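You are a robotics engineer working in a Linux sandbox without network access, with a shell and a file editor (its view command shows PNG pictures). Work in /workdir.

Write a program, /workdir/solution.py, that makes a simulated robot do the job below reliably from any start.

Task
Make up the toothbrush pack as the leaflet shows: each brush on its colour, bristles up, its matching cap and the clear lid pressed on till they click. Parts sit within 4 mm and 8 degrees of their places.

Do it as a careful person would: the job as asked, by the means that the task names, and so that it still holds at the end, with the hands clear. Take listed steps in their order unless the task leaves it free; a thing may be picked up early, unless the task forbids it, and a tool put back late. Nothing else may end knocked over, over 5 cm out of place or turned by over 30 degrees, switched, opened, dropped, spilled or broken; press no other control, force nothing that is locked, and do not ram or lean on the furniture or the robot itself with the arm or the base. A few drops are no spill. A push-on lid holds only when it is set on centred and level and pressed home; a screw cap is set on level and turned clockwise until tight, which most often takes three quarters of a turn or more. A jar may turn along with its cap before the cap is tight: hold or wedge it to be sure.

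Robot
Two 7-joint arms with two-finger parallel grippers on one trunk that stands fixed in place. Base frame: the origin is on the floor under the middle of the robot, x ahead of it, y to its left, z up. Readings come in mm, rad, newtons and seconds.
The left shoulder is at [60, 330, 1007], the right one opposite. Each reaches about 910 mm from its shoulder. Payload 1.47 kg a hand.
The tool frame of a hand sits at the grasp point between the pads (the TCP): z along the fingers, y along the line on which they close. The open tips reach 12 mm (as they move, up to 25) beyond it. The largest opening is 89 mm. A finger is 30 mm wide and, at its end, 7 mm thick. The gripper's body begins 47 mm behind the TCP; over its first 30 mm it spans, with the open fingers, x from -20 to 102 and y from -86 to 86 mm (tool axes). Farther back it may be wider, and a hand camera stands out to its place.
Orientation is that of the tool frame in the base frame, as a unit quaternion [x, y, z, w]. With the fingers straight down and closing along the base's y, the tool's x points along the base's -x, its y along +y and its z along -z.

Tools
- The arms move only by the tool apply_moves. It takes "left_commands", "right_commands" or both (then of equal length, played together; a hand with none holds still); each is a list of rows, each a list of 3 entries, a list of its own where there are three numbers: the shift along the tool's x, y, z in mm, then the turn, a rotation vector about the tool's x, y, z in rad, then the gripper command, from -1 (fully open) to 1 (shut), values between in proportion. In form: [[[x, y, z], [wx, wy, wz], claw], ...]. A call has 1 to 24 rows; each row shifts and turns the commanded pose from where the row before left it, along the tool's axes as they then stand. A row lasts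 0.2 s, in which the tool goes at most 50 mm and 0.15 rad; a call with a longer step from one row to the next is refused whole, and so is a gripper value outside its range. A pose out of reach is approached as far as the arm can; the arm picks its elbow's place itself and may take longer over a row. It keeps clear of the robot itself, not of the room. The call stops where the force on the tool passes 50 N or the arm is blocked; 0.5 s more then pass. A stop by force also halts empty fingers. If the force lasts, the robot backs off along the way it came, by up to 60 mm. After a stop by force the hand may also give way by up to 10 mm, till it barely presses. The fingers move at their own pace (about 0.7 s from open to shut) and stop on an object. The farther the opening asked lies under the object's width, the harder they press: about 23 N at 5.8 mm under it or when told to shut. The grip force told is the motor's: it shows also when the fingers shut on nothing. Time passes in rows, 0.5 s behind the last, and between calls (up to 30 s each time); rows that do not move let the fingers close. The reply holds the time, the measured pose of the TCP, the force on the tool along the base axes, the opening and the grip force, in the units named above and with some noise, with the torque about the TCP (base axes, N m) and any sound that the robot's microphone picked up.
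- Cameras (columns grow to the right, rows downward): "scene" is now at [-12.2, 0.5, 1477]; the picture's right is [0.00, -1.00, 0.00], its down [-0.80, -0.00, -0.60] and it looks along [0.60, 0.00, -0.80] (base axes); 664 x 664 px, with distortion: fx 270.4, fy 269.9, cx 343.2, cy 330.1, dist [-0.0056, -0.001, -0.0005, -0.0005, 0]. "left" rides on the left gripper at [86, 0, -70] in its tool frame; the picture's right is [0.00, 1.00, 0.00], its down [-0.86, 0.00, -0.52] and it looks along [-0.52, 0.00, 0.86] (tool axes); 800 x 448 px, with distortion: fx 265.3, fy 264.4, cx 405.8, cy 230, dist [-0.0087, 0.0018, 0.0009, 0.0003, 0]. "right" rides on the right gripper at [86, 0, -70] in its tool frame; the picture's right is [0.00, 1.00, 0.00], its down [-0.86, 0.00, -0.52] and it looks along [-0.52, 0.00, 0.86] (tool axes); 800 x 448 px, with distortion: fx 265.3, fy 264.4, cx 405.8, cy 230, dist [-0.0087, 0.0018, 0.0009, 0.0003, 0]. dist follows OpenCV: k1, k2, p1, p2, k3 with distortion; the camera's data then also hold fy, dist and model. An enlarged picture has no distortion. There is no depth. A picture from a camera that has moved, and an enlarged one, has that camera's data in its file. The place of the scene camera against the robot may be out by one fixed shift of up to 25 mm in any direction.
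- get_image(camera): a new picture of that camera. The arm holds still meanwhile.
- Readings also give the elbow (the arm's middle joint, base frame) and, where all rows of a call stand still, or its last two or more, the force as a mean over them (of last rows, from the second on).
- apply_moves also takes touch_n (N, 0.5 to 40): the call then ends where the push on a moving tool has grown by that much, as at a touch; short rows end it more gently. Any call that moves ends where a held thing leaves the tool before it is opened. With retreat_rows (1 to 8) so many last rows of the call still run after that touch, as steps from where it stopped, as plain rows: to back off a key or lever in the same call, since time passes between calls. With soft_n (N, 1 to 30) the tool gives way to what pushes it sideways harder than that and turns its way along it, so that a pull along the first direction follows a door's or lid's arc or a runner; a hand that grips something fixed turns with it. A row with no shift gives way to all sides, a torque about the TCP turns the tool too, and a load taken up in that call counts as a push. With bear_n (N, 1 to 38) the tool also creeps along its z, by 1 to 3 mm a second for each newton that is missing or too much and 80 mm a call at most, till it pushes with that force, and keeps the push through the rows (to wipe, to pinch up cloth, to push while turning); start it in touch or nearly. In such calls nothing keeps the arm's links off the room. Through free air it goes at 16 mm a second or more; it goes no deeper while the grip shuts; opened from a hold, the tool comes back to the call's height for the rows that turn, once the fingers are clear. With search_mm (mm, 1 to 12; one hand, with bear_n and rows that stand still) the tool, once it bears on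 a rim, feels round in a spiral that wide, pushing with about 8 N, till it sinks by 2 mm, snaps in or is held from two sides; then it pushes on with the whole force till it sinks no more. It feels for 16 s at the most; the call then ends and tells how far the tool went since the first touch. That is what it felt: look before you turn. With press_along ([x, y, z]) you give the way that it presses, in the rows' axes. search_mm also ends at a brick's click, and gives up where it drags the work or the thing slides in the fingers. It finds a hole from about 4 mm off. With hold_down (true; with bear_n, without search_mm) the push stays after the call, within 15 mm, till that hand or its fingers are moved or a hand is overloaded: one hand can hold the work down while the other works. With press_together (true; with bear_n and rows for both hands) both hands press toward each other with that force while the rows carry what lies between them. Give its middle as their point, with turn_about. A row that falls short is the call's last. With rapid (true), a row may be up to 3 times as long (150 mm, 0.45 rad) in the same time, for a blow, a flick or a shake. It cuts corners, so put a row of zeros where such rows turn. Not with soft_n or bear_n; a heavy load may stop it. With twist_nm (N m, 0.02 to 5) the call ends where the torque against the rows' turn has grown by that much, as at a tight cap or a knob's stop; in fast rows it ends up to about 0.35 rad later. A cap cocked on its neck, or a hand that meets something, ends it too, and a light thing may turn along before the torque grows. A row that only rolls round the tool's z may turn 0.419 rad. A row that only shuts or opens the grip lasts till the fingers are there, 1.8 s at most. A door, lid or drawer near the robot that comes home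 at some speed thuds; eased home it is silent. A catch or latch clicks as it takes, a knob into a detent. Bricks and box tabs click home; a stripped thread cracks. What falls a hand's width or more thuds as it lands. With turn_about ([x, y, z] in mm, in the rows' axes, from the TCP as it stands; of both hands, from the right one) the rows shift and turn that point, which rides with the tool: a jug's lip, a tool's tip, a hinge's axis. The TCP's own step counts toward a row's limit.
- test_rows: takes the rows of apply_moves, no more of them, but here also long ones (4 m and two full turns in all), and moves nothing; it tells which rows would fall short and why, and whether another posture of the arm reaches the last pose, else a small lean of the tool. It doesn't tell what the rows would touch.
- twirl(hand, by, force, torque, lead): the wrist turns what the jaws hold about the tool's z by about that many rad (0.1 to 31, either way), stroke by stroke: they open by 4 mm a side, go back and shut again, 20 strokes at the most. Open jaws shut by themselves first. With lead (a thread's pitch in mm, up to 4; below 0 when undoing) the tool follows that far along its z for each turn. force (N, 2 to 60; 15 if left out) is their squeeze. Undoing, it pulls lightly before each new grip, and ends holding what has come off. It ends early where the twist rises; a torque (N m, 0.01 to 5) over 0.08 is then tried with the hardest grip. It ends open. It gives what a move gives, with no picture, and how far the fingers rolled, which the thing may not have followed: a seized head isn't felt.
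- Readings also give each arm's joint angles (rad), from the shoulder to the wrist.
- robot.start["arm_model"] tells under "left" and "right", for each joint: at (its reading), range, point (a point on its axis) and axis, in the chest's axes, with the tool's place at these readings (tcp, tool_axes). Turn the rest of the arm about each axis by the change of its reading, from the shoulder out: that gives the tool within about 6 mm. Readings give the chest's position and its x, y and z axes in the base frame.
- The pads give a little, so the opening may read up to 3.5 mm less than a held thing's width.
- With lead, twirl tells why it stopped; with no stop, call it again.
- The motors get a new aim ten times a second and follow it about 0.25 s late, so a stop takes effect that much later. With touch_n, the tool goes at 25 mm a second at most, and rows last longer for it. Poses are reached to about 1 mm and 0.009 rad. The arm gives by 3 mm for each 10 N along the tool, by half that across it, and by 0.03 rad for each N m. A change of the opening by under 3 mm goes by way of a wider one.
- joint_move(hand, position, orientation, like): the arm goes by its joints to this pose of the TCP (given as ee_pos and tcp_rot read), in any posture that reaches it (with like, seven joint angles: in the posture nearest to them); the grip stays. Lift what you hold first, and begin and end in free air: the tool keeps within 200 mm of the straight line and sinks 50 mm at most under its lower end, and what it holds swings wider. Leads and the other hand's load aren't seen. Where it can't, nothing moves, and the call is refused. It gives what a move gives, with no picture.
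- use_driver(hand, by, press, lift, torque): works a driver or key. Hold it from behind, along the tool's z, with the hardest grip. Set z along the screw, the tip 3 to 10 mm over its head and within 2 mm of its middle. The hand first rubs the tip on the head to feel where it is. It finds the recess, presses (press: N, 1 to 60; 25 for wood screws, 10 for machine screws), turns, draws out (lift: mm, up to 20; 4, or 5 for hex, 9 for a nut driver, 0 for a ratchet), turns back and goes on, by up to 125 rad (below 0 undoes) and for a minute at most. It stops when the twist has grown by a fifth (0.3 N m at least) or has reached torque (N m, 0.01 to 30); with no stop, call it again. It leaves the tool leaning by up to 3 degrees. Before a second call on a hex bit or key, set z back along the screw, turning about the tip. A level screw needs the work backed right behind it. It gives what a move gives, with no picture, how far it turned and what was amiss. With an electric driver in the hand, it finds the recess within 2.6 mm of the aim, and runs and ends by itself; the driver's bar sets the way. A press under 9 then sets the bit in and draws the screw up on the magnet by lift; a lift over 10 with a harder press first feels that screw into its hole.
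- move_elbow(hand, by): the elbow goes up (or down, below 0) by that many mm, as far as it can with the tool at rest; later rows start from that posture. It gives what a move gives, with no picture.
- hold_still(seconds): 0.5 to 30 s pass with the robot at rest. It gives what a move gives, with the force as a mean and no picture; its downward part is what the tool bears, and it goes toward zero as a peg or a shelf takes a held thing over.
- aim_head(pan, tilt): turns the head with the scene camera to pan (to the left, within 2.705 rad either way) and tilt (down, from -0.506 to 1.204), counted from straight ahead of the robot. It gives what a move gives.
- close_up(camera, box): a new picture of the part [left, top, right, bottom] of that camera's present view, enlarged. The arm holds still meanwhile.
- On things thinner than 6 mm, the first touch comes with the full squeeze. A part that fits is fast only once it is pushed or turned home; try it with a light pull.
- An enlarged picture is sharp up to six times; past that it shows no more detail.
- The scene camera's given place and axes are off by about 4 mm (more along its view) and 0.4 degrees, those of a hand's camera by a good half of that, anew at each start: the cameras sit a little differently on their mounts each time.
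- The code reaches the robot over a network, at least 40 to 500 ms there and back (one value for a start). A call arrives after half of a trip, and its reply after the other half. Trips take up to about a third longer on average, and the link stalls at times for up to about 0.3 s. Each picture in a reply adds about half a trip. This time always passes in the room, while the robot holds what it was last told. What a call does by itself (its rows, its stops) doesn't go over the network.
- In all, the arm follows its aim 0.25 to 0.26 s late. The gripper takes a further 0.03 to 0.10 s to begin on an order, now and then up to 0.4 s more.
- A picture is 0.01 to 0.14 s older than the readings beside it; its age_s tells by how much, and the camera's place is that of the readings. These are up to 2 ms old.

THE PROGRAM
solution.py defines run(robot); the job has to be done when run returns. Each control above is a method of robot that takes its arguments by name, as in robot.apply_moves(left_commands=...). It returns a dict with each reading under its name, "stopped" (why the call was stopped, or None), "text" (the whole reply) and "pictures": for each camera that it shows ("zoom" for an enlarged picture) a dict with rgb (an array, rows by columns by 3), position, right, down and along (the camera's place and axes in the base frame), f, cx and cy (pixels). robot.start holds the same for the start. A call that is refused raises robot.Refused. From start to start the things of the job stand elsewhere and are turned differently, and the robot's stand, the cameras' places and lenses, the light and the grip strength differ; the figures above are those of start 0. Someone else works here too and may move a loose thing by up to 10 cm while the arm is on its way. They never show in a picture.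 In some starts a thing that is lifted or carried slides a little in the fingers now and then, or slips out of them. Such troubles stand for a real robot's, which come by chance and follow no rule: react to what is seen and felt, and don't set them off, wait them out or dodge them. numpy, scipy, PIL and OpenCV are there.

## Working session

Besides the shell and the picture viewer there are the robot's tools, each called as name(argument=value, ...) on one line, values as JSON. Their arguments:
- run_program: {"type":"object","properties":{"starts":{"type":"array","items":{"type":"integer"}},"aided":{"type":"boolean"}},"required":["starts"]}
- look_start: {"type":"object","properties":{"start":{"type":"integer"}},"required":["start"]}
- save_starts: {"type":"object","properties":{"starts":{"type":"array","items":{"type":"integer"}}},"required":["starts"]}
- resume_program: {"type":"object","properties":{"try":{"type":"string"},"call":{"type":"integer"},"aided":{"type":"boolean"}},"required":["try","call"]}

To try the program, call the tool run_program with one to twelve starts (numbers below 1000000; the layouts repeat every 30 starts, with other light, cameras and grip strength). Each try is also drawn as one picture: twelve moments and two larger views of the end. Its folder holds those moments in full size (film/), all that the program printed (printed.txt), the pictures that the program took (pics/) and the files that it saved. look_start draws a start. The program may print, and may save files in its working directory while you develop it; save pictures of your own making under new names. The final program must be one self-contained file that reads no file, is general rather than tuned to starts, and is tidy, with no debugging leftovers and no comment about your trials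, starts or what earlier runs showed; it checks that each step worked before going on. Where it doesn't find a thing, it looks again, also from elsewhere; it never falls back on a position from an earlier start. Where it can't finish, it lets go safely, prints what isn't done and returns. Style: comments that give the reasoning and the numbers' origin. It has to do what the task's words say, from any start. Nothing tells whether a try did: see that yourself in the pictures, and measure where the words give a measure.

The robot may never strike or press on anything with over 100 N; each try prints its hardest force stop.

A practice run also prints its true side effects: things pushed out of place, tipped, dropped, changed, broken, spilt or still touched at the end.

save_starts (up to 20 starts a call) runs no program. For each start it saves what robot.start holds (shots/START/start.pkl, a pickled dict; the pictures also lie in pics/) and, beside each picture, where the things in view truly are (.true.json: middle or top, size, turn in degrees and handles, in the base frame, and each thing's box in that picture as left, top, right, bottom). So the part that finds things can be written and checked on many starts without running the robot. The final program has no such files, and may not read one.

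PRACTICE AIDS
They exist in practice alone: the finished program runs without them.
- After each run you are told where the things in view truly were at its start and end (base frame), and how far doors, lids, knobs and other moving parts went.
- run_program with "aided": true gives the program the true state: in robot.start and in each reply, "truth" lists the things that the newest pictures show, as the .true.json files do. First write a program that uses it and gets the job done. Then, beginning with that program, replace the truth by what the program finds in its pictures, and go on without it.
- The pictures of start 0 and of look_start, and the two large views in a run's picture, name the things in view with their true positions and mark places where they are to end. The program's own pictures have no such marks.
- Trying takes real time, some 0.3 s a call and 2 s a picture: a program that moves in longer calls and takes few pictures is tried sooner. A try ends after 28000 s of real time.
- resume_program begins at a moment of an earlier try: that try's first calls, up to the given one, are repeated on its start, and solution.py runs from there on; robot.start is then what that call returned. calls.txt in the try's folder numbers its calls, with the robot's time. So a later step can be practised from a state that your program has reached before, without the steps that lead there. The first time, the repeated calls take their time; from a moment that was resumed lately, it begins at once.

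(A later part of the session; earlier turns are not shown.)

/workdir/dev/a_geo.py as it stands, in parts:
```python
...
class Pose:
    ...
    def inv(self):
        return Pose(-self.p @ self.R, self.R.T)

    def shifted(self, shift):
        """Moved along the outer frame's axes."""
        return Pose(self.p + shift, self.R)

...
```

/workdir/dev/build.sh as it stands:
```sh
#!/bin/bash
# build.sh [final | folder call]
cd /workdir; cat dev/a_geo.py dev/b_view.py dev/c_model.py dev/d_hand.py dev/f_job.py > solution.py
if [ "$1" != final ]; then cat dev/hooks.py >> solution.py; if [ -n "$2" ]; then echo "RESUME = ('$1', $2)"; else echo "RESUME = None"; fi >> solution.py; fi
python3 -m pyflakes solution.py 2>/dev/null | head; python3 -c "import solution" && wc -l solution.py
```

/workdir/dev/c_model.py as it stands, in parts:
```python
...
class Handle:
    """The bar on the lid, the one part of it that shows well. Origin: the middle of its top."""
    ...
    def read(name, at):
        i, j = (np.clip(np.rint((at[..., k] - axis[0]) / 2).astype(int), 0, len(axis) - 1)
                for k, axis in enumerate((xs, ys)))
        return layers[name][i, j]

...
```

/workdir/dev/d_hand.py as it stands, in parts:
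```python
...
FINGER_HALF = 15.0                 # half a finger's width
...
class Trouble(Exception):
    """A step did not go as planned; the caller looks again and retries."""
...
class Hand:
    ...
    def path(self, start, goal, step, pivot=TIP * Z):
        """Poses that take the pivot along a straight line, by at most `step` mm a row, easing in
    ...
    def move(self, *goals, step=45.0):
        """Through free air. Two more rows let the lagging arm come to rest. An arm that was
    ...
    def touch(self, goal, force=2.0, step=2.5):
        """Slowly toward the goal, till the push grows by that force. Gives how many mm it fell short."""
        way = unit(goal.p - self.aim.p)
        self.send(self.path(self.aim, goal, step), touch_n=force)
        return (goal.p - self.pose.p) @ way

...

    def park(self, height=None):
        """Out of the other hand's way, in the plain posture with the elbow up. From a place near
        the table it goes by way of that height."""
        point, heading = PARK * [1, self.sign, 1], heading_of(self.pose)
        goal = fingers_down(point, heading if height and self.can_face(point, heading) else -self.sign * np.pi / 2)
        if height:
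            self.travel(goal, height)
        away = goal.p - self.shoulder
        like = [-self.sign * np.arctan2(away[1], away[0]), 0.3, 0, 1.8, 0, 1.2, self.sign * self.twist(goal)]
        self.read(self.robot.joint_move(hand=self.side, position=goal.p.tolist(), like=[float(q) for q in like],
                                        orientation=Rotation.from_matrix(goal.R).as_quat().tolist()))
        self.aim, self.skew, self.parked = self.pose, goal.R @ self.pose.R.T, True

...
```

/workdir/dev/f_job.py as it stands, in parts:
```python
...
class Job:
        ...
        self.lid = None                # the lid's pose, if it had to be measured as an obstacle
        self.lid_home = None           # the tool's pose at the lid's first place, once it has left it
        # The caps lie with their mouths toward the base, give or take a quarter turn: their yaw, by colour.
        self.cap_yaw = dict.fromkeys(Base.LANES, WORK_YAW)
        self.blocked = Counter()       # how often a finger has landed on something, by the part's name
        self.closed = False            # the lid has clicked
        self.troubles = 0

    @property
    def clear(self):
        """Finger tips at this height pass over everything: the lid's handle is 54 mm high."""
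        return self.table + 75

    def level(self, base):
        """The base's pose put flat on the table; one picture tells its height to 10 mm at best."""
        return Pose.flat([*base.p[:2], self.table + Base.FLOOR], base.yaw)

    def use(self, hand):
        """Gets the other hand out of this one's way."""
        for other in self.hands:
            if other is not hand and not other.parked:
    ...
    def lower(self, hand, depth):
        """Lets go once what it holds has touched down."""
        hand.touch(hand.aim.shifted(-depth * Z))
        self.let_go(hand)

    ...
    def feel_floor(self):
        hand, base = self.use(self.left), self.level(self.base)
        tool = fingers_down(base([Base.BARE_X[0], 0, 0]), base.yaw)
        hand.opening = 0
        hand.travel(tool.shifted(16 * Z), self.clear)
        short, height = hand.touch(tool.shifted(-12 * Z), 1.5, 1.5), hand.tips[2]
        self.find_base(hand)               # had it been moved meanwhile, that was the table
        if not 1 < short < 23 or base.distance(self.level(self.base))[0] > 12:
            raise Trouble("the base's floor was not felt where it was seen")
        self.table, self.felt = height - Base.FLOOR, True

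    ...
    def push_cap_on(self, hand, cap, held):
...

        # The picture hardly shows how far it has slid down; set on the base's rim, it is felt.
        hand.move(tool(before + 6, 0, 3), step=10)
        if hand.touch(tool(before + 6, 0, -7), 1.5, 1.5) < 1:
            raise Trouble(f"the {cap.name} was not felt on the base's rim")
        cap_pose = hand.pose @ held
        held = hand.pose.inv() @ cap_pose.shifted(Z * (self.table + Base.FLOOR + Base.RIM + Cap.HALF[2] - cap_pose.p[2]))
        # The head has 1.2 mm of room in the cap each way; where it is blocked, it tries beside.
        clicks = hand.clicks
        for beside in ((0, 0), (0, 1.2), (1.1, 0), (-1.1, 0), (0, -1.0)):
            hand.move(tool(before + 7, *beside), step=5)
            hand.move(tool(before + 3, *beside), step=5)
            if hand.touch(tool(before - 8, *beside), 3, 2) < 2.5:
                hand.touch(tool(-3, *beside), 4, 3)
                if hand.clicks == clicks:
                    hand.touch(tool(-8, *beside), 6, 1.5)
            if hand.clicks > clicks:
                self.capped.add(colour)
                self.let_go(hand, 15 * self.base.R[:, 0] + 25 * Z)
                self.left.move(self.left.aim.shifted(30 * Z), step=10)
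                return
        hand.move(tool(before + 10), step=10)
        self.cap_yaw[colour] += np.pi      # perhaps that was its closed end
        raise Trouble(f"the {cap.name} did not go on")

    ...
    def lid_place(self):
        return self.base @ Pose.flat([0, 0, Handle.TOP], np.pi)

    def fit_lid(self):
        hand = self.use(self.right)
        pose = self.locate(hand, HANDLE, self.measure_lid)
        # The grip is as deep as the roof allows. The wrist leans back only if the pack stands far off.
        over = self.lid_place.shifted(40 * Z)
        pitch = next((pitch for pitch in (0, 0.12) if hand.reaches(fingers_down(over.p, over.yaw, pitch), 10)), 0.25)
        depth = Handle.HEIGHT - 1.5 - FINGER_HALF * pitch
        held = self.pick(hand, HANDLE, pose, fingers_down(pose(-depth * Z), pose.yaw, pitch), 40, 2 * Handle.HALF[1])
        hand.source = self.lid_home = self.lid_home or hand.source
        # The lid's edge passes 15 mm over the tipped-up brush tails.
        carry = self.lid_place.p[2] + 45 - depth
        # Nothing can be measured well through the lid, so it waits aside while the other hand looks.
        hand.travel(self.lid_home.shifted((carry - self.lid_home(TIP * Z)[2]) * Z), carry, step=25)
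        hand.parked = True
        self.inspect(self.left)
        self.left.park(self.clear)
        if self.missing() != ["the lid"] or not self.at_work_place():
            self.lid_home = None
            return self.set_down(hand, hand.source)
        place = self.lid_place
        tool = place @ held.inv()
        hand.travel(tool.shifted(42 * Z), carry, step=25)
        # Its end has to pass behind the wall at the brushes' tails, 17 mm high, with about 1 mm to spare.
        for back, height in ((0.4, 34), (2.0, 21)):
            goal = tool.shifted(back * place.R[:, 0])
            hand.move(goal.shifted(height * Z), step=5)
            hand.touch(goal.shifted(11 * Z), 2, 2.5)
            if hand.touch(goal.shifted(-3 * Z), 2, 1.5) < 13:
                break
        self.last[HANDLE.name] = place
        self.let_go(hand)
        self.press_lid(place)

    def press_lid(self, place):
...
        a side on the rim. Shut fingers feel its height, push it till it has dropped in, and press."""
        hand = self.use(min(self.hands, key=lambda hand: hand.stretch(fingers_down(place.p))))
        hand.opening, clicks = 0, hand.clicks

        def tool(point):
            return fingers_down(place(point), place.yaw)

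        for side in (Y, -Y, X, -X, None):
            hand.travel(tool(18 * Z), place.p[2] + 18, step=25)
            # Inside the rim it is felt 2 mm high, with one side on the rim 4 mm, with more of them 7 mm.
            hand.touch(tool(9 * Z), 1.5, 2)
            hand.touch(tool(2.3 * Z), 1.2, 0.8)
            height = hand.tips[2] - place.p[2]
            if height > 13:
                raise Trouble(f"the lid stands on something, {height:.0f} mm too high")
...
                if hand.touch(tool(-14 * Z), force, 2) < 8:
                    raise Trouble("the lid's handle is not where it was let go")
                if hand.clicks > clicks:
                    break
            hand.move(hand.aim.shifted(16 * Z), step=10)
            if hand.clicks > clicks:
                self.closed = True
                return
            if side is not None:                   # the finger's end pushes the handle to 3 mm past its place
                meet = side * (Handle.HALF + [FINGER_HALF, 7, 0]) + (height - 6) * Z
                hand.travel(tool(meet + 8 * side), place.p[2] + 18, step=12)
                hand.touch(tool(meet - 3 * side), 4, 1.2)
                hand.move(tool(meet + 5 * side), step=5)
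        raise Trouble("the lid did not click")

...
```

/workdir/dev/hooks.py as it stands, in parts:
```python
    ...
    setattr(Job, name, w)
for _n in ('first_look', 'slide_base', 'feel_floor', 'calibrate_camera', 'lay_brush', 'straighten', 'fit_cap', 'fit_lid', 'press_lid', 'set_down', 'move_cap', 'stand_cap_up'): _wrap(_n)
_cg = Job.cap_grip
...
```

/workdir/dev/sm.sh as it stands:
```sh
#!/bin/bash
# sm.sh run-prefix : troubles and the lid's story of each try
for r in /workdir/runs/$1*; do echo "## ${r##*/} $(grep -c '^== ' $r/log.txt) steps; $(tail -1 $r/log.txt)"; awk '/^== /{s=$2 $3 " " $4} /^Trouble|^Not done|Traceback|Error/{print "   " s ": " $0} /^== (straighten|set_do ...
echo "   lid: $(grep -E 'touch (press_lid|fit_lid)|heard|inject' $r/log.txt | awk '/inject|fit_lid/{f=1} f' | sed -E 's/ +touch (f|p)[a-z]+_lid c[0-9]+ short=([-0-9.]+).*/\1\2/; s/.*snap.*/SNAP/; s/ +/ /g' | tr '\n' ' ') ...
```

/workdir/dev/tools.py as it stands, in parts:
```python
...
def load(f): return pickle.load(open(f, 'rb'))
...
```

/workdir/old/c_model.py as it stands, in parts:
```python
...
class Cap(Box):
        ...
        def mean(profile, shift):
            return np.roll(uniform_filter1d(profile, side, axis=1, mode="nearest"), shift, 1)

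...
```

```bash
cd /workdir && python3 - <<'EOF'
import sys
sys.path.insert(0,'dev'); from ed import *
sub(H, '''    def park(self, height=None):''', '''    def load(self):
        """The weight that the tool bears. One reading has a noise of 0.5 N, the mean of six 0.2 N."""
        return -np.mean([self.read(self.robot.hold_still(seconds=0.5))[f"{self.side}_ft_force"][2] for _ in range(6)])

    def park(self, height=None):''')
sub(J, '''    def level(self, base):''', '''    @property
    def clicks(self):
        return sum(hand.clicks for hand in self.hands)

    def level(self, base):''')
sub(J, "        clicks = hand.clicks\n        for beside", "        clicks = self.clicks\n        for beside")
sub(J, "                if hand.clicks == clicks:", "                if self.clicks == clicks:")
sub(J, "            if hand.clicks > clicks:\n                self.capped", "            if self.clicks > clicks:\n                self.capped")
sub(J, "        depth = Handle.HEIGHT - 1.5 - FINGER_HALF * pitch\n", "        depth = Handle.HEIGHT - 2.5 - FINGER_HALF * pitch\n")
sub(J, '''        hand.source = self.lid_home = self.lid_home or hand.source
''', '''        if np.linalg.norm(pose.p - self.lid_place.p) < 10:
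            # Off the pack it is lifted gently: if it has caught after all, 2.3 N hang on it, not its own 0.5 N.
            hand.move(hand.aim.shifted(8 * Z), step=3)
            if hand.load() > 1.4:
                self.closed = True
                return self.lower(hand, 12)
        hand.source = self.lid_home = self.lid_home or hand.source
''')
sub(J, '''        place = self.lid_place
        tool = place @ held.inv()
''', '''        self.put_lid_on(hand, held, carry)

    def put_lid_on(self, hand, held, carry):
        place, clicks = self.lid_place, self.clicks        # it may click as soon as it is set in
        tool = place @ held.inv()
''')
sub(J, "        self.press_lid(place)\n", "        self.press_lid(place, clicks)\n")
sub(J, "    def press_lid(self, place):", "    def press_lid(self, place, clicks):")
sub(J, "        hand.opening, clicks = 0, hand.clicks\n", "        hand.opening = 0\n")
sub(J, '''            for force in (18, 26) * int(height < 3.1):     # its catch takes up to 16 N
                if hand.touch(tool(-14 * Z), force, 2) < 8:
                    raise Trouble("the lid's handle is not where it was let go")
                if hand.clicks > clicks:
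                    break
            hand.move(hand.aim.shifted(16 * Z), step=10)
            if hand.clicks > clicks:
                self.closed = True
                return
''', '''            inside = height < 3.1 or self.clicks > clicks
            for force in (18, 26) if inside else ():       # its catch takes up to 16 N
                if hand.touch(tool(-14 * Z), force, 2) < 8:
                    raise Trouble("the lid's handle is not where it was let go")
                if self.clicks > clicks:
                    self.closed = True
                    return hand.move(hand.aim.shifted(16 * Z), step=10)
            hand.move(hand.aim.shifted(16 * Z), step=10)
''')
EOF
sed -n '/def lid_place/,/the whole/p' dev/f_job.py; ls runs/044_start89/*.st | sed -n 12,18p;  ls runs/044_start91/*.st | sed -n 12,17p
```

```text
    def lid_place(self):
        return self.base @ Pose.flat([0, 0, Handle.TOP], np.pi)

    def fit_lid(self):
        hand = self.use(self.right)
        pose = self.locate(hand, HANDLE, self.measure_lid)
        # The grip is as deep as the roof allows. The wrist leans back only if the pack stands far off.
        over = self.lid_place.shifted(40 * Z)
        pitch = next((pitch for pitch in (0, 0.12) if hand.reaches(fingers_down(over.p, over.yaw, pitch), 10)), 0.25)
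        depth = Handle.HEIGHT - 2.5 - FINGER_HALF * pitch
        held = self.pick(hand, HANDLE, pose, fingers_down(pose(-depth * Z), pose.yaw, pitch), 40, 2 * Handle.HALF[1])
        if np.linalg.norm(pose.p - self.lid_place.p) < 10:
            # Off the pack it is lifted gently: if it has caught after all, 2.3 N hang on it, not its own 0.5 N.
            hand.move(hand.aim.shifted(8 * Z), step=3)
            if hand.load() > 1.4:
                self.closed = True
                return self.lower(hand, 12)
        hand.source = self.lid_home = self.lid_home or hand.source
        # The lid's edge passes 15 mm over the tipped-up brush tails.
        carry = self.lid_place.p[2] + 45 - depth
        # Nothing can be measured well through the lid, so it waits aside while the other hand looks.
        hand.travel(self.lid_home.shifted((carry - self.lid_home(TIP * Z)[2]) * Z), carry, step=25)
        hand.parked = True
        self.inspect(self.left)
        self.left.park(self.clear)
        if self.missing() != ["the lid"] or not self.at_work_place():
            self.lid_home = None
            return self.set_down(hand, hand.source)
        self.put_lid_on(hand, held, carry)

    def put_lid_on(self, hand, held, carry):
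        place, clicks = self.lid_place, self.clicks        # it may click as soon as it is set in
        tool = place @ held.inv()
        hand.travel(tool.shifted(42 * Z), carry, step=25)
        # Its end has to pass behind the wall at the brushes' tails, 17 mm high, with about 1 mm to spare.
        for back, height in ((0.4, 34), (2.0, 21)):
            goal = tool.shifted(back * place.R[:, 0])
            hand.move(goal.shifted(height * Z), step=5)
            hand.touch(goal.shifted(11 * Z), 2, 2.5)
            if hand.touch(goal.shifted(-3 * Z), 2, 1.5) < 13:
                break
        self.last[HANDLE.name] = place
        self.let_go(hand)
        self.press_lid(place, clicks)

    def press_lid(self, place, clicks):
        """The lid has 1 mm to spare inside the rim, about what the arm errs by, so it may land with
        a side on the rim. Shut fingers feel its height, push it till it has dropped in, and press."""
        hand = self.use(min(self.hands, key=lambda hand: hand.stretch(fingers_down(place.p))))
        hand.opening = 0

        def tool(point):
            return fingers_down(place(point), place.yaw)

        for side in (Y, -Y, X, -X, None):
            hand.travel(tool(18 * Z), place.p[2] + 18, step=25)
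            # Inside the rim it is felt 2 mm high, with one side on the rim 4 mm, with more of them 7 mm.
            hand.touch(tool(9 * Z), 1.5, 2)
            hand.touch(tool(2.3 * Z), 1.2, 0.8)
            height = hand.tips[2] - place.p[2]
            if height > 13:
                raise Trouble(f"the lid stands on something, {height:.0f} mm too high")
            inside = height < 3.1 or self.clicks > clicks
            for force in (18, 26) if inside else ():       # its catch takes up to 16 N
                if hand.touch(tool(-14 * Z), force, 2) < 8:
                    raise Trouble("the lid's handle is not where it was let go")
                if self.clicks > clicks:
                    self.closed = True
                    return hand.move(hand.aim.shifted(16 * Z), step=10)
            hand.move(hand.aim.shifted(16 * Z), step=10)
            if side is not None:                   # the finger's end pushes the handle to 3 mm past its place
                meet = side * (Handle.HALF + [FINGER_HALF, 7, 0]) + (height - 6) * Z
                hand.travel(tool(meet + 8 * side), place.p[2] + 18, step=12)
                hand.touch(tool(meet - 3 * side), 4, 1.2)
                hand.move(tool(meet + 5 * side), step=5)
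        raise Trouble("the lid did not click")

    # ------------------------------------------------------------ the whole
runs/044_start89/state0222.st
runs/044_start89/state0254.st
runs/044_start89/state0325.st
runs/044_start89/state0357.st
runs/044_start89/state0384.st
runs/044_start89/state0411.st
runs/044_start89/state0439.st
runs/044_start91/state0212.st
runs/044_start91/state0244.st
runs/044_start91/state0319.st
runs/044_start91/state0349.st
runs/044_start91/state0376.st
runs/044_start91/state0403.st
```

```bash
cd /workdir && sed -i "s/'fit_lid', 'press_lid'/'fit_lid', 'press_lid', 'lower'/" dev/hooks.py && sed -i 's/touch (press_lid|fit_lid)/touch (press_lid|fit_lid|put_lid_on)/; s/inject|fit_lid\//inject|fit_lid|put_lid_on\//; s/touch (f|p)\[a-z\]+_lid c/touch (fi|pr|pu)[a-z_]+ c/' dev/sm.sh && dev/build.sh 044_start89 325
```

```text
1489 solution.py
```

resume_program(try="044_start89", call=325)

```text
start 89: the program ran to its end; ended at 776 s after 27 calls; force stops 0; side effects: none; picture: runs/047_start89/film.png
truly, at the start (base frame, mm): toothbrush pack base middle [742.0, -13.0, 750.0], turned 107.0 degrees; blue toothbrush middle [726.0, 258.0, 763.0], turned -176.0 degrees; pink toothbrush middle [626.0, 251.0, 763.0], turned -176.0 degrees; green toothbrush middle [776.0, 262.0, 763.0], turned -176.0 degrees; orange toothbrush middle [676.0, 255.0, 763.0], turned -176.0 degrees; blue brush cap middle [658.0, -217.0, 754.0], turned 180.0 degrees; pink brush cap middle [758.0, -217.0, 754.0], turned 180.0 degrees; green brush cap middle [608.0, -217.0, 754.0], turned 180.0 degrees; orange brush cap middle [708.0, -217.0, 754.0], turned 180.0 degrees; pack lid middle [683.0, -334.0, 769.0], turned 0.0 degrees
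truly, at the end (base frame, mm): toothbrush pack base middle [641.0, -19.0, 750.0], turned -91.0 degrees; blue toothbrush middle [595.0, -20.0, 762.0], turned 179.0 degrees; pink toothbrush middle [626.0, -20.0, 762.0], turned 179.0 degrees; green toothbrush middle [656.0, -20.0, 762.0], turned 179.0 degrees; orange toothbrush middle [687.0, -21.0, 762.0], turned 179.0 degrees; blue brush cap middle [593.0, -98.0, 756.0], turned 179.0 degrees; pink brush cap middle [624.0, -97.0, 756.0], turned 179.0 degrees; green brush cap middle [655.0, -98.0, 756.0], turned 179.0 degrees; orange brush cap middle [686.0, -98.0, 756.0], turned 179.0 degrees; pack lid middle [641.0, -19.0, 771.0], turned 89.0 degrees; cap tray middle [683.0, -297.0, 747.0], turned -90.0 degrees; toothbrush tray middle [701.0, 255.0, 747.0], turned -86.0 degrees
The pack is made up.
calls 352 pictures 3 clock 776.0 real 30
```

```bash
cd /workdir && dev/build.sh 044_start91 244
```

```text
1489 solution.py
```

resume_program(try="044_start91", call=244)

```text
start 91: the program ran to its end; ended at 713 s after 52 calls; force stops 0; side effects: none; picture: runs/048_start91/film.png
truly, at the start (base frame, mm): toothbrush pack base middle [604.0, -10.0, 750.0], turned 177.0 degrees; blue toothbrush middle [712.0, 347.0, 763.0], turned 180.0 degrees; pink toothbrush middle [612.0, 348.0, 763.0], turned 180.0 degrees; green toothbrush middle [762.0, 347.0, 763.0], turned 180.0 degrees; orange toothbrush middle [662.0, 348.0, 763.0], turned 180.0 degrees; blue brush cap middle [658.0, -167.0, 754.0], turned 180.0 degrees; pink brush cap middle [758.0, -167.0, 754.0], turned 180.0 degrees; green brush cap middle [608.0, -167.0, 754.0], turned 180.0 degrees; orange brush cap middle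 [708.0, -167.0, 754.0], turned 180.0 degrees; pack lid middle [683.0, -284.0, 769.0], turned 0.0 degrees; cap tray middle [683.0, -247.0, 747.0], turned -90.0 degrees; toothbrush tray middle [687.0, 346.0, 747.0], turned -90.0 degrees
truly, at the end (base frame, mm): toothbrush pack base middle [652.0, 55.0, 750.0], turned -90.0 degrees; blue toothbrush middle [605.0, 55.0, 762.0], turned -180.0 degrees; pink toothbrush middle [636.0, 56.0, 762.0], turned -180.0 degrees; green toothbrush middle [667.0, 56.0, 762.0], turned -180.0 degrees; orange toothbrush middle [698.0, 56.0, 762.0], turned -180.0 degrees; blue brush cap middle [606.0, -23.0, 756.0], turned -180.0 degrees; pink brush cap middle [637.0, -22.0, 756.0], turned -180.0 degrees; green brush cap middle [668.0, -22.0, 756.0], turned -180.0 degrees; orange brush cap middle [699.0, -22.0, 756.0], turned -180.0 degrees; pack lid middle [652.0, 55.0, 771.0], turned 90.0 degrees; toothbrush tray middle [687.0, 346.0, 747.0], turned -90.0 degrees; cap tray middle [683.0, -247.0, 747.0], turned -90.0 degrees
The pack is made up.
calls 296 pictures 5 clock 712.8 real 109
```

```bash
cd /workdir && cat runs/047*/log.txt | cut -c1-170; dev/sm.sh 048; dev/build.sh
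```

```text
== fit_lid [] c334 t=746.1
  spot lid ['v3'] [([641.0, -18.0], 91, 0.81), ([666.0, -46.0], 168, 0.5)]
  fit measure_lid lid v3 s=1.00 d=[-0.1  0.2  1.8 -0.   0.  -1.8] at [640.8 -18.6 795.7] 89.0  
  fit measure_lid lid v3 s=0.22 d=[ 1.8 -0.5  4.3 -0.   0.   4.1] at [664.3 -45.2 798.2] 172.1  
  fit measure_lid lid v3 s=0.16 d=[-0.9 -0.9  7.5  0.   0.  -0.7] at [617.  -35.3 801.4] 167.3  
  touch pick c338 short=-0.0 err=[ 0.6  0.  -0.  -0.  -0.2  0.1] gap=39.5 F=[0.2, -0.2, -0.1]
  shut pick gap=22.0
  move fit_lid c340 err=[-0.6 -0.3  1.2  0.   0.   0. ] 
== lower [] c346 t=765.8
  touch lower c347 short=4.7 err=[-0.1 -0.  -4.7  0.   0.   0. ] gap=22.0 F=[-0.3, -0.6, -2.7]
The pack is made up.
calls 352 pictures 3 clock 776.0 real 30
## 048_start91 2 steps; calls 296 pictures 5 clock 712.8 real 109
   lid: pu-0.8 pu7.2 pr1.2 pr2.2 pr0.1 pr-0.8 pr-0.0 SNAP pr15.7 
1489 solution.py
```

run_program(starts=[92,93,94,95,96,97,98,99,100,101,102,103], aided=false)

```text
start 92: the program ran to its end; ended at 703 s after 332 calls; force stops 0; side effects: none; picture: runs/049_start92/film.png
truly, at the start (base frame, mm): toothbrush pack base middle [646.0, -26.0, 750.0], turned -87.0 degrees; blue toothbrush middle [750.0, 290.0, 763.0], turned 178.0 degrees; pink toothbrush middle [650.0, 294.0, 763.0], turned 178.0 degrees; green toothbrush middle [800.0, 287.0, 763.0], turned 178.0 degrees; orange toothbrush middle [700.0, 292.0, 763.0], turned 178.0 degrees; blue brush cap middle [708.0, -217.0, 754.0], turned 180.0 degrees; pink brush cap middle [808.0, -217.0, 754.0], turned 180.0 degrees; green brush cap middle [658.0, -217.0, 754.0], turned 180.0 degrees; orange brush cap middle [758.0, -217.0, 754.0], turned 180.0 degrees; pack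 lid middle [733.0, -334.0, 769.0], turned 0.0 degrees; toothbrush tray middle [725.0, 289.0, 747.0], turned -92.0 degrees
truly, at the end (base frame, mm): toothbrush pack base middle [650.0, -4.0, 750.0], turned -90.0 degrees; blue toothbrush middle [603.0, -4.0, 762.0], turned 180.0 degrees; pink toothbrush middle [634.0, -5.0, 762.0], turned 180.0 degrees; green toothbrush middle [665.0, -4.0, 762.0], turned 180.0 degrees; orange toothbrush middle [696.0, -3.0, 762.0], turned 180.0 degrees; blue brush cap middle [603.0, -82.0, 756.0], turned 180.0 degrees; pink brush cap middle [633.0, -82.0, 756.0], turned -180.0 degrees; green brush cap middle [664.0, -82.0, 756.0], turned 180.0 degrees; orange brush cap middle [696.0, -81.0, 756.0], turned 180.0 degrees; pack lid middle [650.0, -4.0, 769.0], turned 90.0 degrees; toothbrush tray middle [725.0, 289.0, 747.0], turned -92.0 degrees; cap tray middle [733.0, -297.0, 747.0], turned -90.0 degrees
Trouble: the pictures of the base don't agree with each other
The pack is made up.
calls 332 pictures 65 clock 702.8 real 673

start 93: the program ran to its end; ended at 610 s after 282 calls; force stops 0; side effects: none; picture: runs/049_start93/film.png
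truly, at the start (base frame, mm): toothbrush pack base middle [664.0, 38.0, 750.0], turned 78.0 degrees; blue toothbrush middle [715.0, 349.0, 763.0], turned -172.0 degrees; pink toothbrush middle [616.0, 336.0, 763.0], turned -172.0 degrees; green toothbrush middle [765.0, 356.0, 763.0], turned -172.0 degrees; orange toothbrush middle [665.0, 342.0, 763.0], turned -172.0 degrees; blue brush cap middle [658.0, -167.0, 754.0], turned 180.0 degrees; pink brush cap middle [758.0, -167.0, 754.0], turned 180.0 degrees; green brush cap middle [608.0, -167.0, 754.0], turned 180.0 degrees; orange brush cap middle [708.0, -167.0, 754.0], turned 180.0 degrees; pack lid middle [683.0, -284.0, 769.0], turned 0.0 degrees; cap tray middle [683.0, -247.0, 747.0], turned -90.0 degrees
truly, at the end (base frame, mm): toothbrush pack base middle [650.0, 52.0, 750.0], turned -89.0 degrees; blue toothbrush middle [604.0, 52.0, 762.0], turned -179.0 degrees; pink toothbrush middle [634.0, 53.0, 762.0], turned -179.0 degrees; green toothbrush middle [665.0, 53.0, 762.0], turned -179.0 degrees; orange toothbrush middle [696.0, 54.0, 762.0], turned -179.0 degrees; blue brush cap middle [605.0, -26.0, 756.0], turned -179.0 degrees; pink brush cap middle [635.0, -25.0, 756.0], turned -179.0 degrees; green brush cap middle [666.0, -25.0, 756.0], turned -179.0 degrees; orange brush cap middle [697.0, -24.0, 756.0], turned -179.0 degrees; pack lid middle [650.0, 52.0, 769.0], turned 91.0 degrees; toothbrush tray middle [690.0, 344.0, 747.0], turned -82.0 degrees; cap tray middle [683.0, -247.0, 747.0], turned -90.0 degrees
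The pack is made up.
calls 282 pictures 53 clock 610.3 real 606

start 94: the program ran to its end; ended at 710 s after 320 calls; force stops 0; side effects: none; picture: runs/049_start94/film.png
truly, at the start (base frame, mm): toothbrush pack base middle [664.0, -76.0, 750.0], turned 77.0 degrees; blue toothbrush middle [748.0, 229.0, 763.0], turned 175.0 degrees; pink toothbrush middle [648.0, 237.0, 763.0], turned 175.0 degrees; green toothbrush middle [798.0, 225.0, 763.0], turned 175.0 degrees; orange toothbrush middle [698.0, 233.0, 763.0], turned 175.0 degrees; blue brush cap middle [708.0, -267.0, 754.0], turned 180.0 degrees; pink brush cap middle [808.0, -267.0, 754.0], turned 180.0 degrees; green brush cap middle [658.0, -267.0, 754.0], turned 180.0 degrees; orange brush cap middle [758.0, -267.0, 754.0], turned 180.0 degrees; pack lid middle [733.0, -384.0, 769.0], turned 0.0 degrees; cap tray middle [733.0, -347.0, 747.0], turned -90.0 degrees
truly, at the end (base frame, mm): toothbrush pack base middle [623.0, -63.0, 750.0], turned -90.0 degrees; blue toothbrush middle [577.0, -64.0, 762.0], turned 180.0 degrees; pink toothbrush middle [608.0, -64.0, 762.0], turned 180.0 degrees; green toothbrush middle [639.0, -64.0, 762.0], turned -180.0 degrees; orange toothbrush middle [670.0, -63.0, 762.0], turned 180.0 degrees; blue brush cap middle [576.0, -141.0, 756.0], turned 180.0 degrees; pink brush cap middle [607.0, -142.0, 756.0], turned -179.0 degrees; green brush cap middle [639.0, -141.0, 756.0], turned -180.0 degrees; orange brush cap middle [669.0, -141.0, 756.0], turned -180.0 degrees; pack lid middle [623.0, -63.0, 771.0], turned 90.0 degrees; cap tray middle [733.0, -347.0, 747.0], turned -90.0 degrees; toothbrush tray middle [723.0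, 229.0, 747.0], turned -95.0 degrees
Trouble: the fingers shut to 0.0 mm at the orange cap
The pack is made up.
calls 320 pictures 58 clock 710.0 real 722

start 95: the program ran to its end; ended at 877 s after 348 calls; force stops 0; side effects: none; picture: runs/049_start95/film.png
truly, at the start (base frame, mm): toothbrush pack base middle [698.0, -107.0, 750.0], turned 171.0 degrees; blue toothbrush middle [749.0, 168.0, 763.0], turned 174.0 degrees; pink toothbrush middle [650.0, 178.0, 763.0], turned 174.0 degrees; green toothbrush middle [799.0, 163.0, 763.0], turned 174.0 degrees; orange toothbrush middle [700.0, 173.0, 763.0], turned 174.0 degrees; blue brush cap middle [709.0, -340.0, 754.0], turned 170.0 degrees; pink brush cap middle [807.0, -358.0, 754.0], turned 170.0 degrees; green brush cap middle [659.0, -331.0, 754.0], turned 170.0 degrees; orange brush cap middle [758.0, -349.0, 754.0], turned 170.0 degrees; pack lid middle [713.0, -460.0, 769.0], turned -10.0 degrees; toothbrush tray middle [724.0, 169.0, 747.0], turned -96.0 degrees
truly, at the end (base frame, mm): toothbrush pack base middle [591.0, -134.0, 750.0], turned -90.0 degrees; blue toothbrush middle [544.0, -135.0, 762.0], turned -180.0 degrees; pink toothbrush middle [575.0, -136.0, 762.0], turned -180.0 degrees; green toothbrush middle [606.0, -135.0, 762.0], turned -180.0 degrees; orange toothbrush middle [637.0, -133.0, 762.0], turned -180.0 degrees; blue brush cap middle [545.0, -213.0, 756.0], turned -180.0 degrees; pink brush cap middle [576.0, -213.0, 756.0], turned -180.0 degrees; green brush cap middle [607.0, -212.0, 756.0], turned -180.0 degrees; orange brush cap middle [638.0, -210.0, 756.0], turned -180.0 degrees; pack lid middle [591.0, -134.0, 769.0], turned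 90.0 degrees; cap tray middle [719.0, -423.0, 747.0], turned -100.0 degrees; toothbrush tray middle [724.0, 169.0, 747.0], turned -96.0 degrees
Trouble: the fingers shut to 0.0 mm at the green cap
The pack is made up.
calls 348 pictures 61 clock 876.9 real 813

start 96: the program ran to its end; ended at 670 s after 290 calls; force stops 0; side effects: none; picture: runs/049_start96/film.png
truly, at the start (base frame, mm): toothbrush pack base middle [666.0, -71.0, 750.0], turned -145.0 degrees; blue toothbrush middle [725.0, 227.0, 763.0], turned 173.0 degrees; pink toothbrush middle [626.0, 239.0, 763.0], turned 173.0 degrees; green toothbrush middle [775.0, 222.0, 763.0], turned 173.0 degrees; orange toothbrush middle [675.0, 233.0, 763.0], turned 173.0 degrees; blue brush cap middle [658.0, -267.0, 754.0], turned 180.0 degrees; pink brush cap middle [758.0, -267.0, 754.0], turned 180.0 degrees; green brush cap middle [608.0, -267.0, 754.0], turned 180.0 degrees; orange brush cap middle [708.0, -267.0, 754.0], turned 180.0 degrees; pack lid middle [683.0, -384.0, 769.0], turned 0.0 degrees; toothbrush tray middle [700.0, 229.0, 747.0], turned -97.0 degrees
truly, at the end (base frame, mm): toothbrush pack base middle [624.0, -57.0, 750.0], turned -91.0 degrees; blue toothbrush middle [578.0, -57.0, 762.0], turned 180.0 degrees; pink toothbrush middle [609.0, -57.0, 762.0], turned 179.0 degrees; green toothbrush middle [640.0, -57.0, 762.0], turned 180.0 degrees; orange toothbrush middle [670.0, -56.0, 762.0], turned 179.0 degrees; blue brush cap middle [577.0, -134.0, 756.0], turned 180.0 degrees; pink brush cap middle [608.0, -135.0, 756.0], turned 179.0 degrees; green brush cap middle [639.0, -135.0, 756.0], turned 180.0 degrees; orange brush cap middle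 [670.0, -134.0, 756.0], turned 179.0 degrees; pack lid middle [624.0, -57.0, 769.0], turned 89.0 degrees; cap tray middle [683.0, -347.0, 747.0], turned -90.0 degrees; toothbrush tray middle [700.0, 229.0, 747.0], turned -97.0 degrees
The pack is made up.
calls 290 pictures 53 clock 669.7 real 661

start 97: the program ran to its end; ended at 615 s after 284 calls; force stops 0; side effects: none; picture: runs/049_start97/film.png
truly, at the start (base frame, mm): toothbrush pack base middle [625.0, -77.0, 750.0], turned -99.0 degrees; blue toothbrush middle [685.0, 203.0, 763.0], turned 166.0 degrees; pink toothbrush middle [588.0, 227.0, 763.0], turned 166.0 degrees; green toothbrush middle [734.0, 191.0, 763.0], turned 166.0 degrees; orange toothbrush middle [637.0, 215.0, 763.0], turned 166.0 degrees; blue brush cap middle [658.0, -267.0, 754.0], turned 180.0 degrees; pink brush cap middle [758.0, -267.0, 754.0], turned 180.0 degrees; green brush cap middle [608.0, -267.0, 754.0], turned 180.0 degrees; orange brush cap middle [708.0, -267.0, 754.0], turned 180.0 degrees; pack lid middle [683.0, -384.0, 769.0], turned 0.0 degrees; toothbrush tray middle [660.0, 208.0, 747.0], turned -104.0 degrees; cap tray middle [683.0, -347.0, 747.0], turned -90.0 degrees
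truly, at the end (base frame, mm): toothbrush pack base middle [620.0, -72.0, 750.0], turned -90.0 degrees; blue toothbrush middle [574.0, -72.0, 762.0], turned -180.0 degrees; pink toothbrush middle [604.0, -71.0, 762.0], turned -180.0 degrees; green toothbrush middle [635.0, -72.0, 762.0], turned -180.0 degrees; orange toothbrush middle [666.0, -72.0, 762.0], turned -180.0 degrees; blue brush cap middle [574.0, -150.0, 756.0], turned -180.0 degrees; pink brush cap middle [604.0, -149.0, 756.0], turned -180.0 degrees; green brush cap middle [635.0, -150.0, 756.0], turned -180.0 degrees; orange brush cap middle [666.0, -149.0, 756.0], turned -180.0 degrees; pack lid middle [620.0, -72.0, 769.0], turned 90.0 degrees; cap tray middle [683.0, -347.0, 747.0], turned -90.0 degrees; toothbrush tray middle [660.0, 208.0, 747.0], turned -104.0 degrees
The pack is made up.
calls 284 pictures 53 clock 615.4 real 631

start 98: the program ran to its end; ended at 736 s after 309 calls; force stops 0; side effects: none; picture: runs/049_start98/film.png
truly, at the start (base frame, mm): toothbrush pack base middle [763.0, 83.0, 750.0], turned 86.0 degrees; blue toothbrush middle [714.0, 355.0, 763.0], turned -178.0 degrees; pink toothbrush middle [614.0, 351.0, 763.0], turned -178.0 degrees; green toothbrush middle [764.0, 356.0, 763.0], turned -178.0 degrees; orange toothbrush middle [664.0, 353.0, 763.0], turned -178.0 degrees; blue brush cap middle [658.0, -167.0, 754.0], turned 180.0 degrees; pink brush cap middle [758.0, -167.0, 754.0], turned 180.0 degrees; green brush cap middle [608.0, -167.0, 754.0], turned 180.0 degrees; orange brush cap middle [708.0, -167.0, 754.0], turned 180.0 degrees; pack lid middle [683.0, -284.0, 769.0], turned 0.0 degrees; toothbrush tray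 middle [689.0, 352.0, 747.0], turned -88.0 degrees
truly, at the end (base frame, mm): toothbrush pack base middle [651.0, 53.0, 750.0], turned -91.0 degrees; blue toothbrush middle [604.0, 53.0, 762.0], turned 179.0 degrees; pink toothbrush middle [636.0, 52.0, 762.0], turned 180.0 degrees; green toothbrush middle [666.0, 54.0, 762.0], turned 179.0 degrees; orange toothbrush middle [697.0, 54.0, 762.0], turned 179.0 degrees; blue brush cap middle [603.0, -25.0, 756.0], turned 179.0 degrees; pink brush cap middle [635.0, -26.0, 756.0], turned 180.0 degrees; green brush cap middle [665.0, -24.0, 756.0], turned 179.0 degrees; orange brush cap middle [696.0, -24.0, 756.0], turned 179.0 degrees; pack lid middle [651.0, 53.0, 771.0], turned 89.0 degrees; toothbrush tray middle [689.0, 352.0, 747.0], turned -88.0 degrees; cap tray middle [683.0, -247.0, 747.0], turned -90.0 degrees
Trouble: the fingers shut to 0.0 mm at the pink cap
The pack is made up.
calls 309 pictures 58 clock 735.9 real 723

start 99: the program ran to its end; ended at 625 s after 278 calls; force stops 0; side effects: none; picture: runs/049_start99/film.png
truly, at the start (base frame, mm): toothbrush pack base middle [693.0, -1.0, 750.0], turned 166.0 degrees; blue toothbrush middle [694.0, 281.0, 763.0], turned -159.0 degrees; pink toothbrush middle [600.0, 245.0, 763.0], turned -159.0 degrees; green toothbrush middle [740.0, 299.0, 763.0], turned -159.0 degrees; orange toothbrush middle [647.0, 263.0, 763.0], turned -159.0 degrees; blue brush cap middle [658.0, -217.0, 754.0], turned 180.0 degrees; pink brush cap middle [758.0, -217.0, 754.0], turned 180.0 degrees; green brush cap middle [608.0, -217.0, 754.0], turned 180.0 degrees; orange brush cap middle [708.0, -217.0, 754.0], turned 180.0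 degrees; pack lid middle [683.0, -334.0, 769.0], turned 0.0 degrees; cap tray middle [683.0, -297.0, 747.0], turned -90.0 degrees
truly, at the end (base frame, mm): toothbrush pack base middle [645.0, -14.0, 750.0], turned -90.0 degrees; blue toothbrush middle [599.0, -15.0, 762.0], turned 180.0 degrees; pink toothbrush middle [630.0, -14.0, 762.0], turned 180.0 degrees; green toothbrush middle [661.0, -13.0, 762.0], turned 180.0 degrees; orange toothbrush middle [692.0, -12.0, 762.0], turned 180.0 degrees; blue brush cap middle [598.0, -93.0, 756.0], turned 180.0 degrees; pink brush cap middle [629.0, -91.0, 756.0], turned 180.0 degrees; green brush cap middle [660.0, -91.0, 756.0], turned 180.0 degrees; orange brush cap middle [691.0, -90.0, 756.0], turned 180.0 degrees; pack lid middle [645.0, -14.0, 769.0], turned 90.0 degrees; toothbrush tray middle [671.0, 271.0, 747.0], turned -69.0 degrees; cap tray middle [683.0, -297.0, 747.0], turned -90.0 degrees
The pack is made up.
calls 278 pictures 53 clock 625.1 real 636

start 100: the program ran to its end; ended at 641 s after 283 calls; force stops 0; side effects: none; picture: runs/049_start100/film.png
truly, at the start (base frame, mm): toothbrush pack base middle [709.0, 73.0, 750.0], turned -135.0 degrees; blue toothbrush middle [708.0, 365.0, 763.0], turned 179.0 degrees; pink toothbrush middle [608.0, 367.0, 763.0], turned 179.0 degrees; green toothbrush middle [758.0, 363.0, 763.0], turned 179.0 degrees; orange toothbrush middle [658.0, 366.0, 763.0], turned 179.0 degrees; blue brush cap middle [658.0, -117.0, 754.0], turned 180.0 degrees; pink brush cap middle [758.0, -117.0, 754.0], turned 180.0 degrees; green brush cap middle [608.0, -117.0, 754.0], turned 180.0 degrees; orange brush cap middle [708.0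, -117.0, 754.0], turned 180.0 degrees; pack lid middle [683.0, -234.0, 769.0], turned 0.0 degrees; cap tray middle [683.0, -197.0, 747.0], turned -90.0 degrees
truly, at the end (base frame, mm): toothbrush pack base middle [646.0, 83.0, 750.0], turned -90.0 degrees; blue toothbrush middle [600.0, 85.0, 762.0], turned 180.0 degrees; pink toothbrush middle [630.0, 83.0, 762.0], turned 180.0 degrees; green toothbrush middle [661.0, 83.0, 762.0], turned 180.0 degrees; orange toothbrush middle [692.0, 85.0, 762.0], turned 180.0 degrees; blue brush cap middle [599.0, 7.0, 756.0], turned 180.0 degrees; pink brush cap middle [630.0, 5.0, 756.0], turned 180.0 degrees; green brush cap middle [660.0, 5.0, 756.0], turned 180.0 degrees; orange brush cap middle [691.0, 7.0, 756.0], turned 180.0 degrees; pack lid middle [646.0, 83.0, 769.0], turned 90.0 degrees; toothbrush tray middle [683.0, 364.0, 747.0], turned -91.0 degrees; cap tray middle [683.0, -197.0, 747.0], turned -90.0 degrees
The pack is made up.
calls 283 pictures 53 clock 640.7 real 635

start 101: the program ran to its end; ended at 653 s after 295 calls; force stops 0; side effects: none; picture: runs/049_start101/film.png
truly, at the start (base frame, mm): toothbrush pack base middle [644.0, 28.0, 750.0], turned -7.0 degrees; blue toothbrush middle [690.0, 287.0, 763.0], turned 166.0 degrees; pink toothbrush middle [593.0, 311.0, 763.0], turned 166.0 degrees; green toothbrush middle [738.0, 276.0, 763.0], turned 166.0 degrees; orange toothbrush middle [641.0, 299.0, 763.0], turned 166.0 degrees; blue brush cap middle [658.0, -217.0, 754.0], turned 180.0 degrees; pink brush cap middle [758.0, -217.0, 754.0], turned 180.0 degrees; green brush cap middle [608.0, -217.0, 754.0], turned 180.0 degrees; orange brush cap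 middle [708.0, -217.0, 754.0], turned 180.0 degrees; pack lid middle [683.0, -334.0, 769.0], turned 0.0 degrees; toothbrush tray middle [665.0, 292.0, 747.0], turned -104.0 degrees
truly, at the end (base frame, mm): toothbrush pack base middle [647.0, -2.0, 750.0], turned -90.0 degrees; blue toothbrush middle [601.0, -3.0, 762.0], turned -180.0 degrees; pink toothbrush middle [632.0, -1.0, 762.0], turned -180.0 degrees; green toothbrush middle [663.0, -1.0, 762.0], turned -180.0 degrees; orange toothbrush middle [694.0, -1.0, 762.0], turned -180.0 degrees; blue brush cap middle [601.0, -81.0, 756.0], turned 180.0 degrees; pink brush cap middle [632.0, -79.0, 756.0], turned -180.0 degrees; green brush cap middle [663.0, -79.0, 756.0], turned -180.0 degrees; orange brush cap middle [694.0, -79.0, 756.0], turned -180.0 degrees; pack lid middle [647.0, -2.0, 769.0], turned 90.0 degrees; toothbrush tray middle [665.0, 292.0, 747.0], turned -104.0 degrees; cap tray middle [683.0, -297.0, 747.0], turned -90.0 degrees
The pack is made up.
calls 295 pictures 53 clock 653.3 real 631

start 102: the program ran to its end; ended at 667 s after 285 calls; force stops 0; side effects: none; picture: runs/049_start102/film.png
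truly, at the start (base frame, mm): toothbrush pack base middle [687.0, 17.0, 750.0], turned 6.0 degrees; blue toothbrush middle [712.0, 346.0, 763.0], turned -176.0 degrees; pink toothbrush middle [612.0, 340.0, 763.0], turned -176.0 degrees; green toothbrush middle [762.0, 349.0, 763.0], turned -176.0 degrees; orange toothbrush middle [662.0, 343.0, 763.0], turned -176.0 degrees; blue brush cap middle [658.0, -167.0, 754.0], turned 180.0 degrees; pink brush cap middle [758.0, -167.0, 754.0], turned 180.0 degrees; green brush cap middle [608.0, -167.0, 754.0], turned 180.0 degrees; orange brush cap middle [708.0, -167.0, 754.0], turned 180.0 degrees; pack lid middle [683.0, -284.0, 769.0], turned 0.0 degrees
truly, at the end (base frame, mm): toothbrush pack base middle [647.0, 46.0, 750.0], turned -90.0 degrees; blue toothbrush middle [600.0, 47.0, 762.0], turned -180.0 degrees; pink toothbrush middle [631.0, 47.0, 762.0], turned -180.0 degrees; green toothbrush middle [662.0, 47.0, 762.0], turned 180.0 degrees; orange toothbrush middle [693.0, 48.0, 762.0], turned 180.0 degrees; blue brush cap middle [601.0, -31.0, 756.0], turned -180.0 degrees; pink brush cap middle [631.0, -31.0, 756.0], turned -180.0 degrees; green brush cap middle [662.0, -31.0, 756.0], turned -180.0 degrees; orange brush cap middle [693.0, -30.0, 756.0], turned 180.0 degrees; pack lid middle [647.0, 46.0, 771.0], turned 90.0 degrees; toothbrush tray middle [687.0, 343.0, 747.0], turned -86.0 degrees; cap tray middle [683.0, -247.0, 747.0], turned -90.0 degrees
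The pack is made up.
calls 285 pictures 55 clock 667.2 real 668

start 103: the program ran to its end; ended at 730 s after 317 calls; force stops 0; side effects: none; picture: runs/049_start103/film.png
truly, at the start (base frame, mm): toothbrush pack base middle [611.0, 39.0, 750.0], turned 25.0 degrees; blue toothbrush middle [712.0, 299.0, 763.0], turned 174.0 degrees; pink toothbrush middle [612.0, 308.0, 763.0], turned 174.0 degrees; green toothbrush middle [762.0, 294.0, 763.0], turned 174.0 degrees; orange toothbrush middle [662.0, 304.0, 763.0], turned 174.0 degrees; blue brush cap middle [658.0, -167.0, 754.0], turned 180.0 degrees; pink brush cap middle [758.0, -167.0, 754.0], turned 180.0 degrees; green brush cap middle [608.0, -167.0, 754.0], turned 180.0 degrees; orange brush cap middle [708.0, -167.0, 754.0], turned 180.0 degrees; pack lid middle [683.0, -284.0, 769.0], turned 0.0 degrees
truly, at the end (base frame, mm): toothbrush pack base middle [648.0, 25.0, 750.0], turned -90.0 degrees; blue toothbrush middle [602.0, 25.0, 762.0], turned -180.0 degrees; pink toothbrush middle [632.0, 25.0, 762.0], turned 179.0 degrees; green toothbrush middle [663.0, 25.0, 762.0], turned -180.0 degrees; orange toothbrush middle [694.0, 26.0, 762.0], turned -180.0 degrees; blue brush cap middle [602.0, -53.0, 756.0], turned -180.0 degrees; pink brush cap middle [631.0, -53.0, 756.0], turned 179.0 degrees; green brush cap middle [664.0, -52.0, 756.0], turned -180.0 degrees; orange brush cap middle [694.0, -52.0, 756.0], turned -180.0 degrees; pack lid middle [648.0, 25.0, 769.0], turned 90.0 degrees; toothbrush tray middle [687.0, 300.0, 747.0], turned -96.0 degrees; cap tray middle [683.0, -247.0, 747.0], turned -90.0 degrees
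The pack is made up.
calls 317 pictures 54 clock 729.6 real 716
```

```bash
cd /workdir && dev/sm.sh 049 | cut -c1-200; df -h /workdir | tail -1
```

```text
## 049_start100 15 steps; calls 283 pictures 53 clock 640.7 real 635
   lid: pu-0.5 pu7.1 pr-1.8 pr0.3 SNAP pr14.8 
## 049_start101 15 steps; calls 295 pictures 53 clock 653.3 real 631
   lid: pu0.2 pu7.4 pr-0.7 pr2.4 pr-0.5 pr1.2 pr1.4 pr0.4 pr0.7 pr0.4 SNAP pr14.7 
## 049_start102 15 steps; calls 285 pictures 55 clock 667.2 real 668
   lid: pu-0.4 pu3.4 pr-0.4 SNAP pr-0.8 pr15.6 
## 049_start103 16 steps; calls 317 pictures 54 clock 729.6 real 716
   == straighten ['blue'] c191 t=434.0
   lid: pu-0.6 pu8.4 pr0.2 pr2.1 pr0.8 pr-0.6 pr1.9 pr0.7 pr-1.0 pr1.7 pr-0.6 pr0.3 pr0.4 SNAP pr14.5 
## 049_start92 18 steps; calls 332 pictures 65 clock 702.8 real 673
   calibrate_camera[] c42: Trouble: the pictures of the base don't agree with each other
   lid: pu1.1 pu6.7 pr-0.1 pr2.5 pr0.2 pr-0.3 pr0.1 SNAP pr14.8 
## 049_start93 15 steps; calls 282 pictures 53 clock 610.3 real 606
   lid: pu0.2 pu3.1 pr0.1 pr-0.1 SNAP pr14.3 
## 049_start94 16 steps; calls 320 pictures 58 clock 710.0 real 722
   fit_cap['orange'] c233: Trouble: the fingers shut to 0.0 mm at the orange cap
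   lid: pu-0.7 pu6.5 pr-0.0 pr0.2 SNAP pr15.9 
## 049_start95 20 steps; calls 348 pictures 61 clock 876.9 real 813
   fit_cap['green'] c190: Trouble: the fingers shut to 0.0 mm at the green cap
   fit_cap['green'] c214  grip [-22.   -0.    0.5] (np.float64(16.5), False)
   == set_down [] c227 t=564.0
   lid: pu0.0 pu7.9 pr0.5 pr1.7 pr0.7 pr-0.6 pr1.3 pr1.2 pr-0.1 pr1.7 pr0.9 pr-0.9 pr0.1 SNAP pr14.4 
## 049_start96 15 steps; calls 290 pictures 53 clock 669.7 real 661
   lid: pu-1.0 pu7.4 pr-0.0 pr2.1 pr-0.8 pr0.7 pr0.1 SNAP pr14.5 
## 049_start97 15 steps; calls 284 pictures 53 clock 615.4 real 631
   lid: pu4.5 pu2.0 pr-0.2 pr0.5 SNAP pr14.1 
## 049_start98 16 steps; calls 309 pictures 58 clock 735.9 real 723
   fit_cap['pink'] c156: Trouble: the fingers shut to 0.0 mm at the pink cap
   lid: pu-0.2 pu2.5 pr-0.3 pr-0.1 SNAP pr15.2 
## 049_start99 15 steps; calls 278 pictures 53 clock 625.1 real 636
   lid: pu-0.1 pu2.3 pr0.2 pr0.1 SNAP pr15.0 
/dev/vda        252G  5.6G   76G   7% /
```

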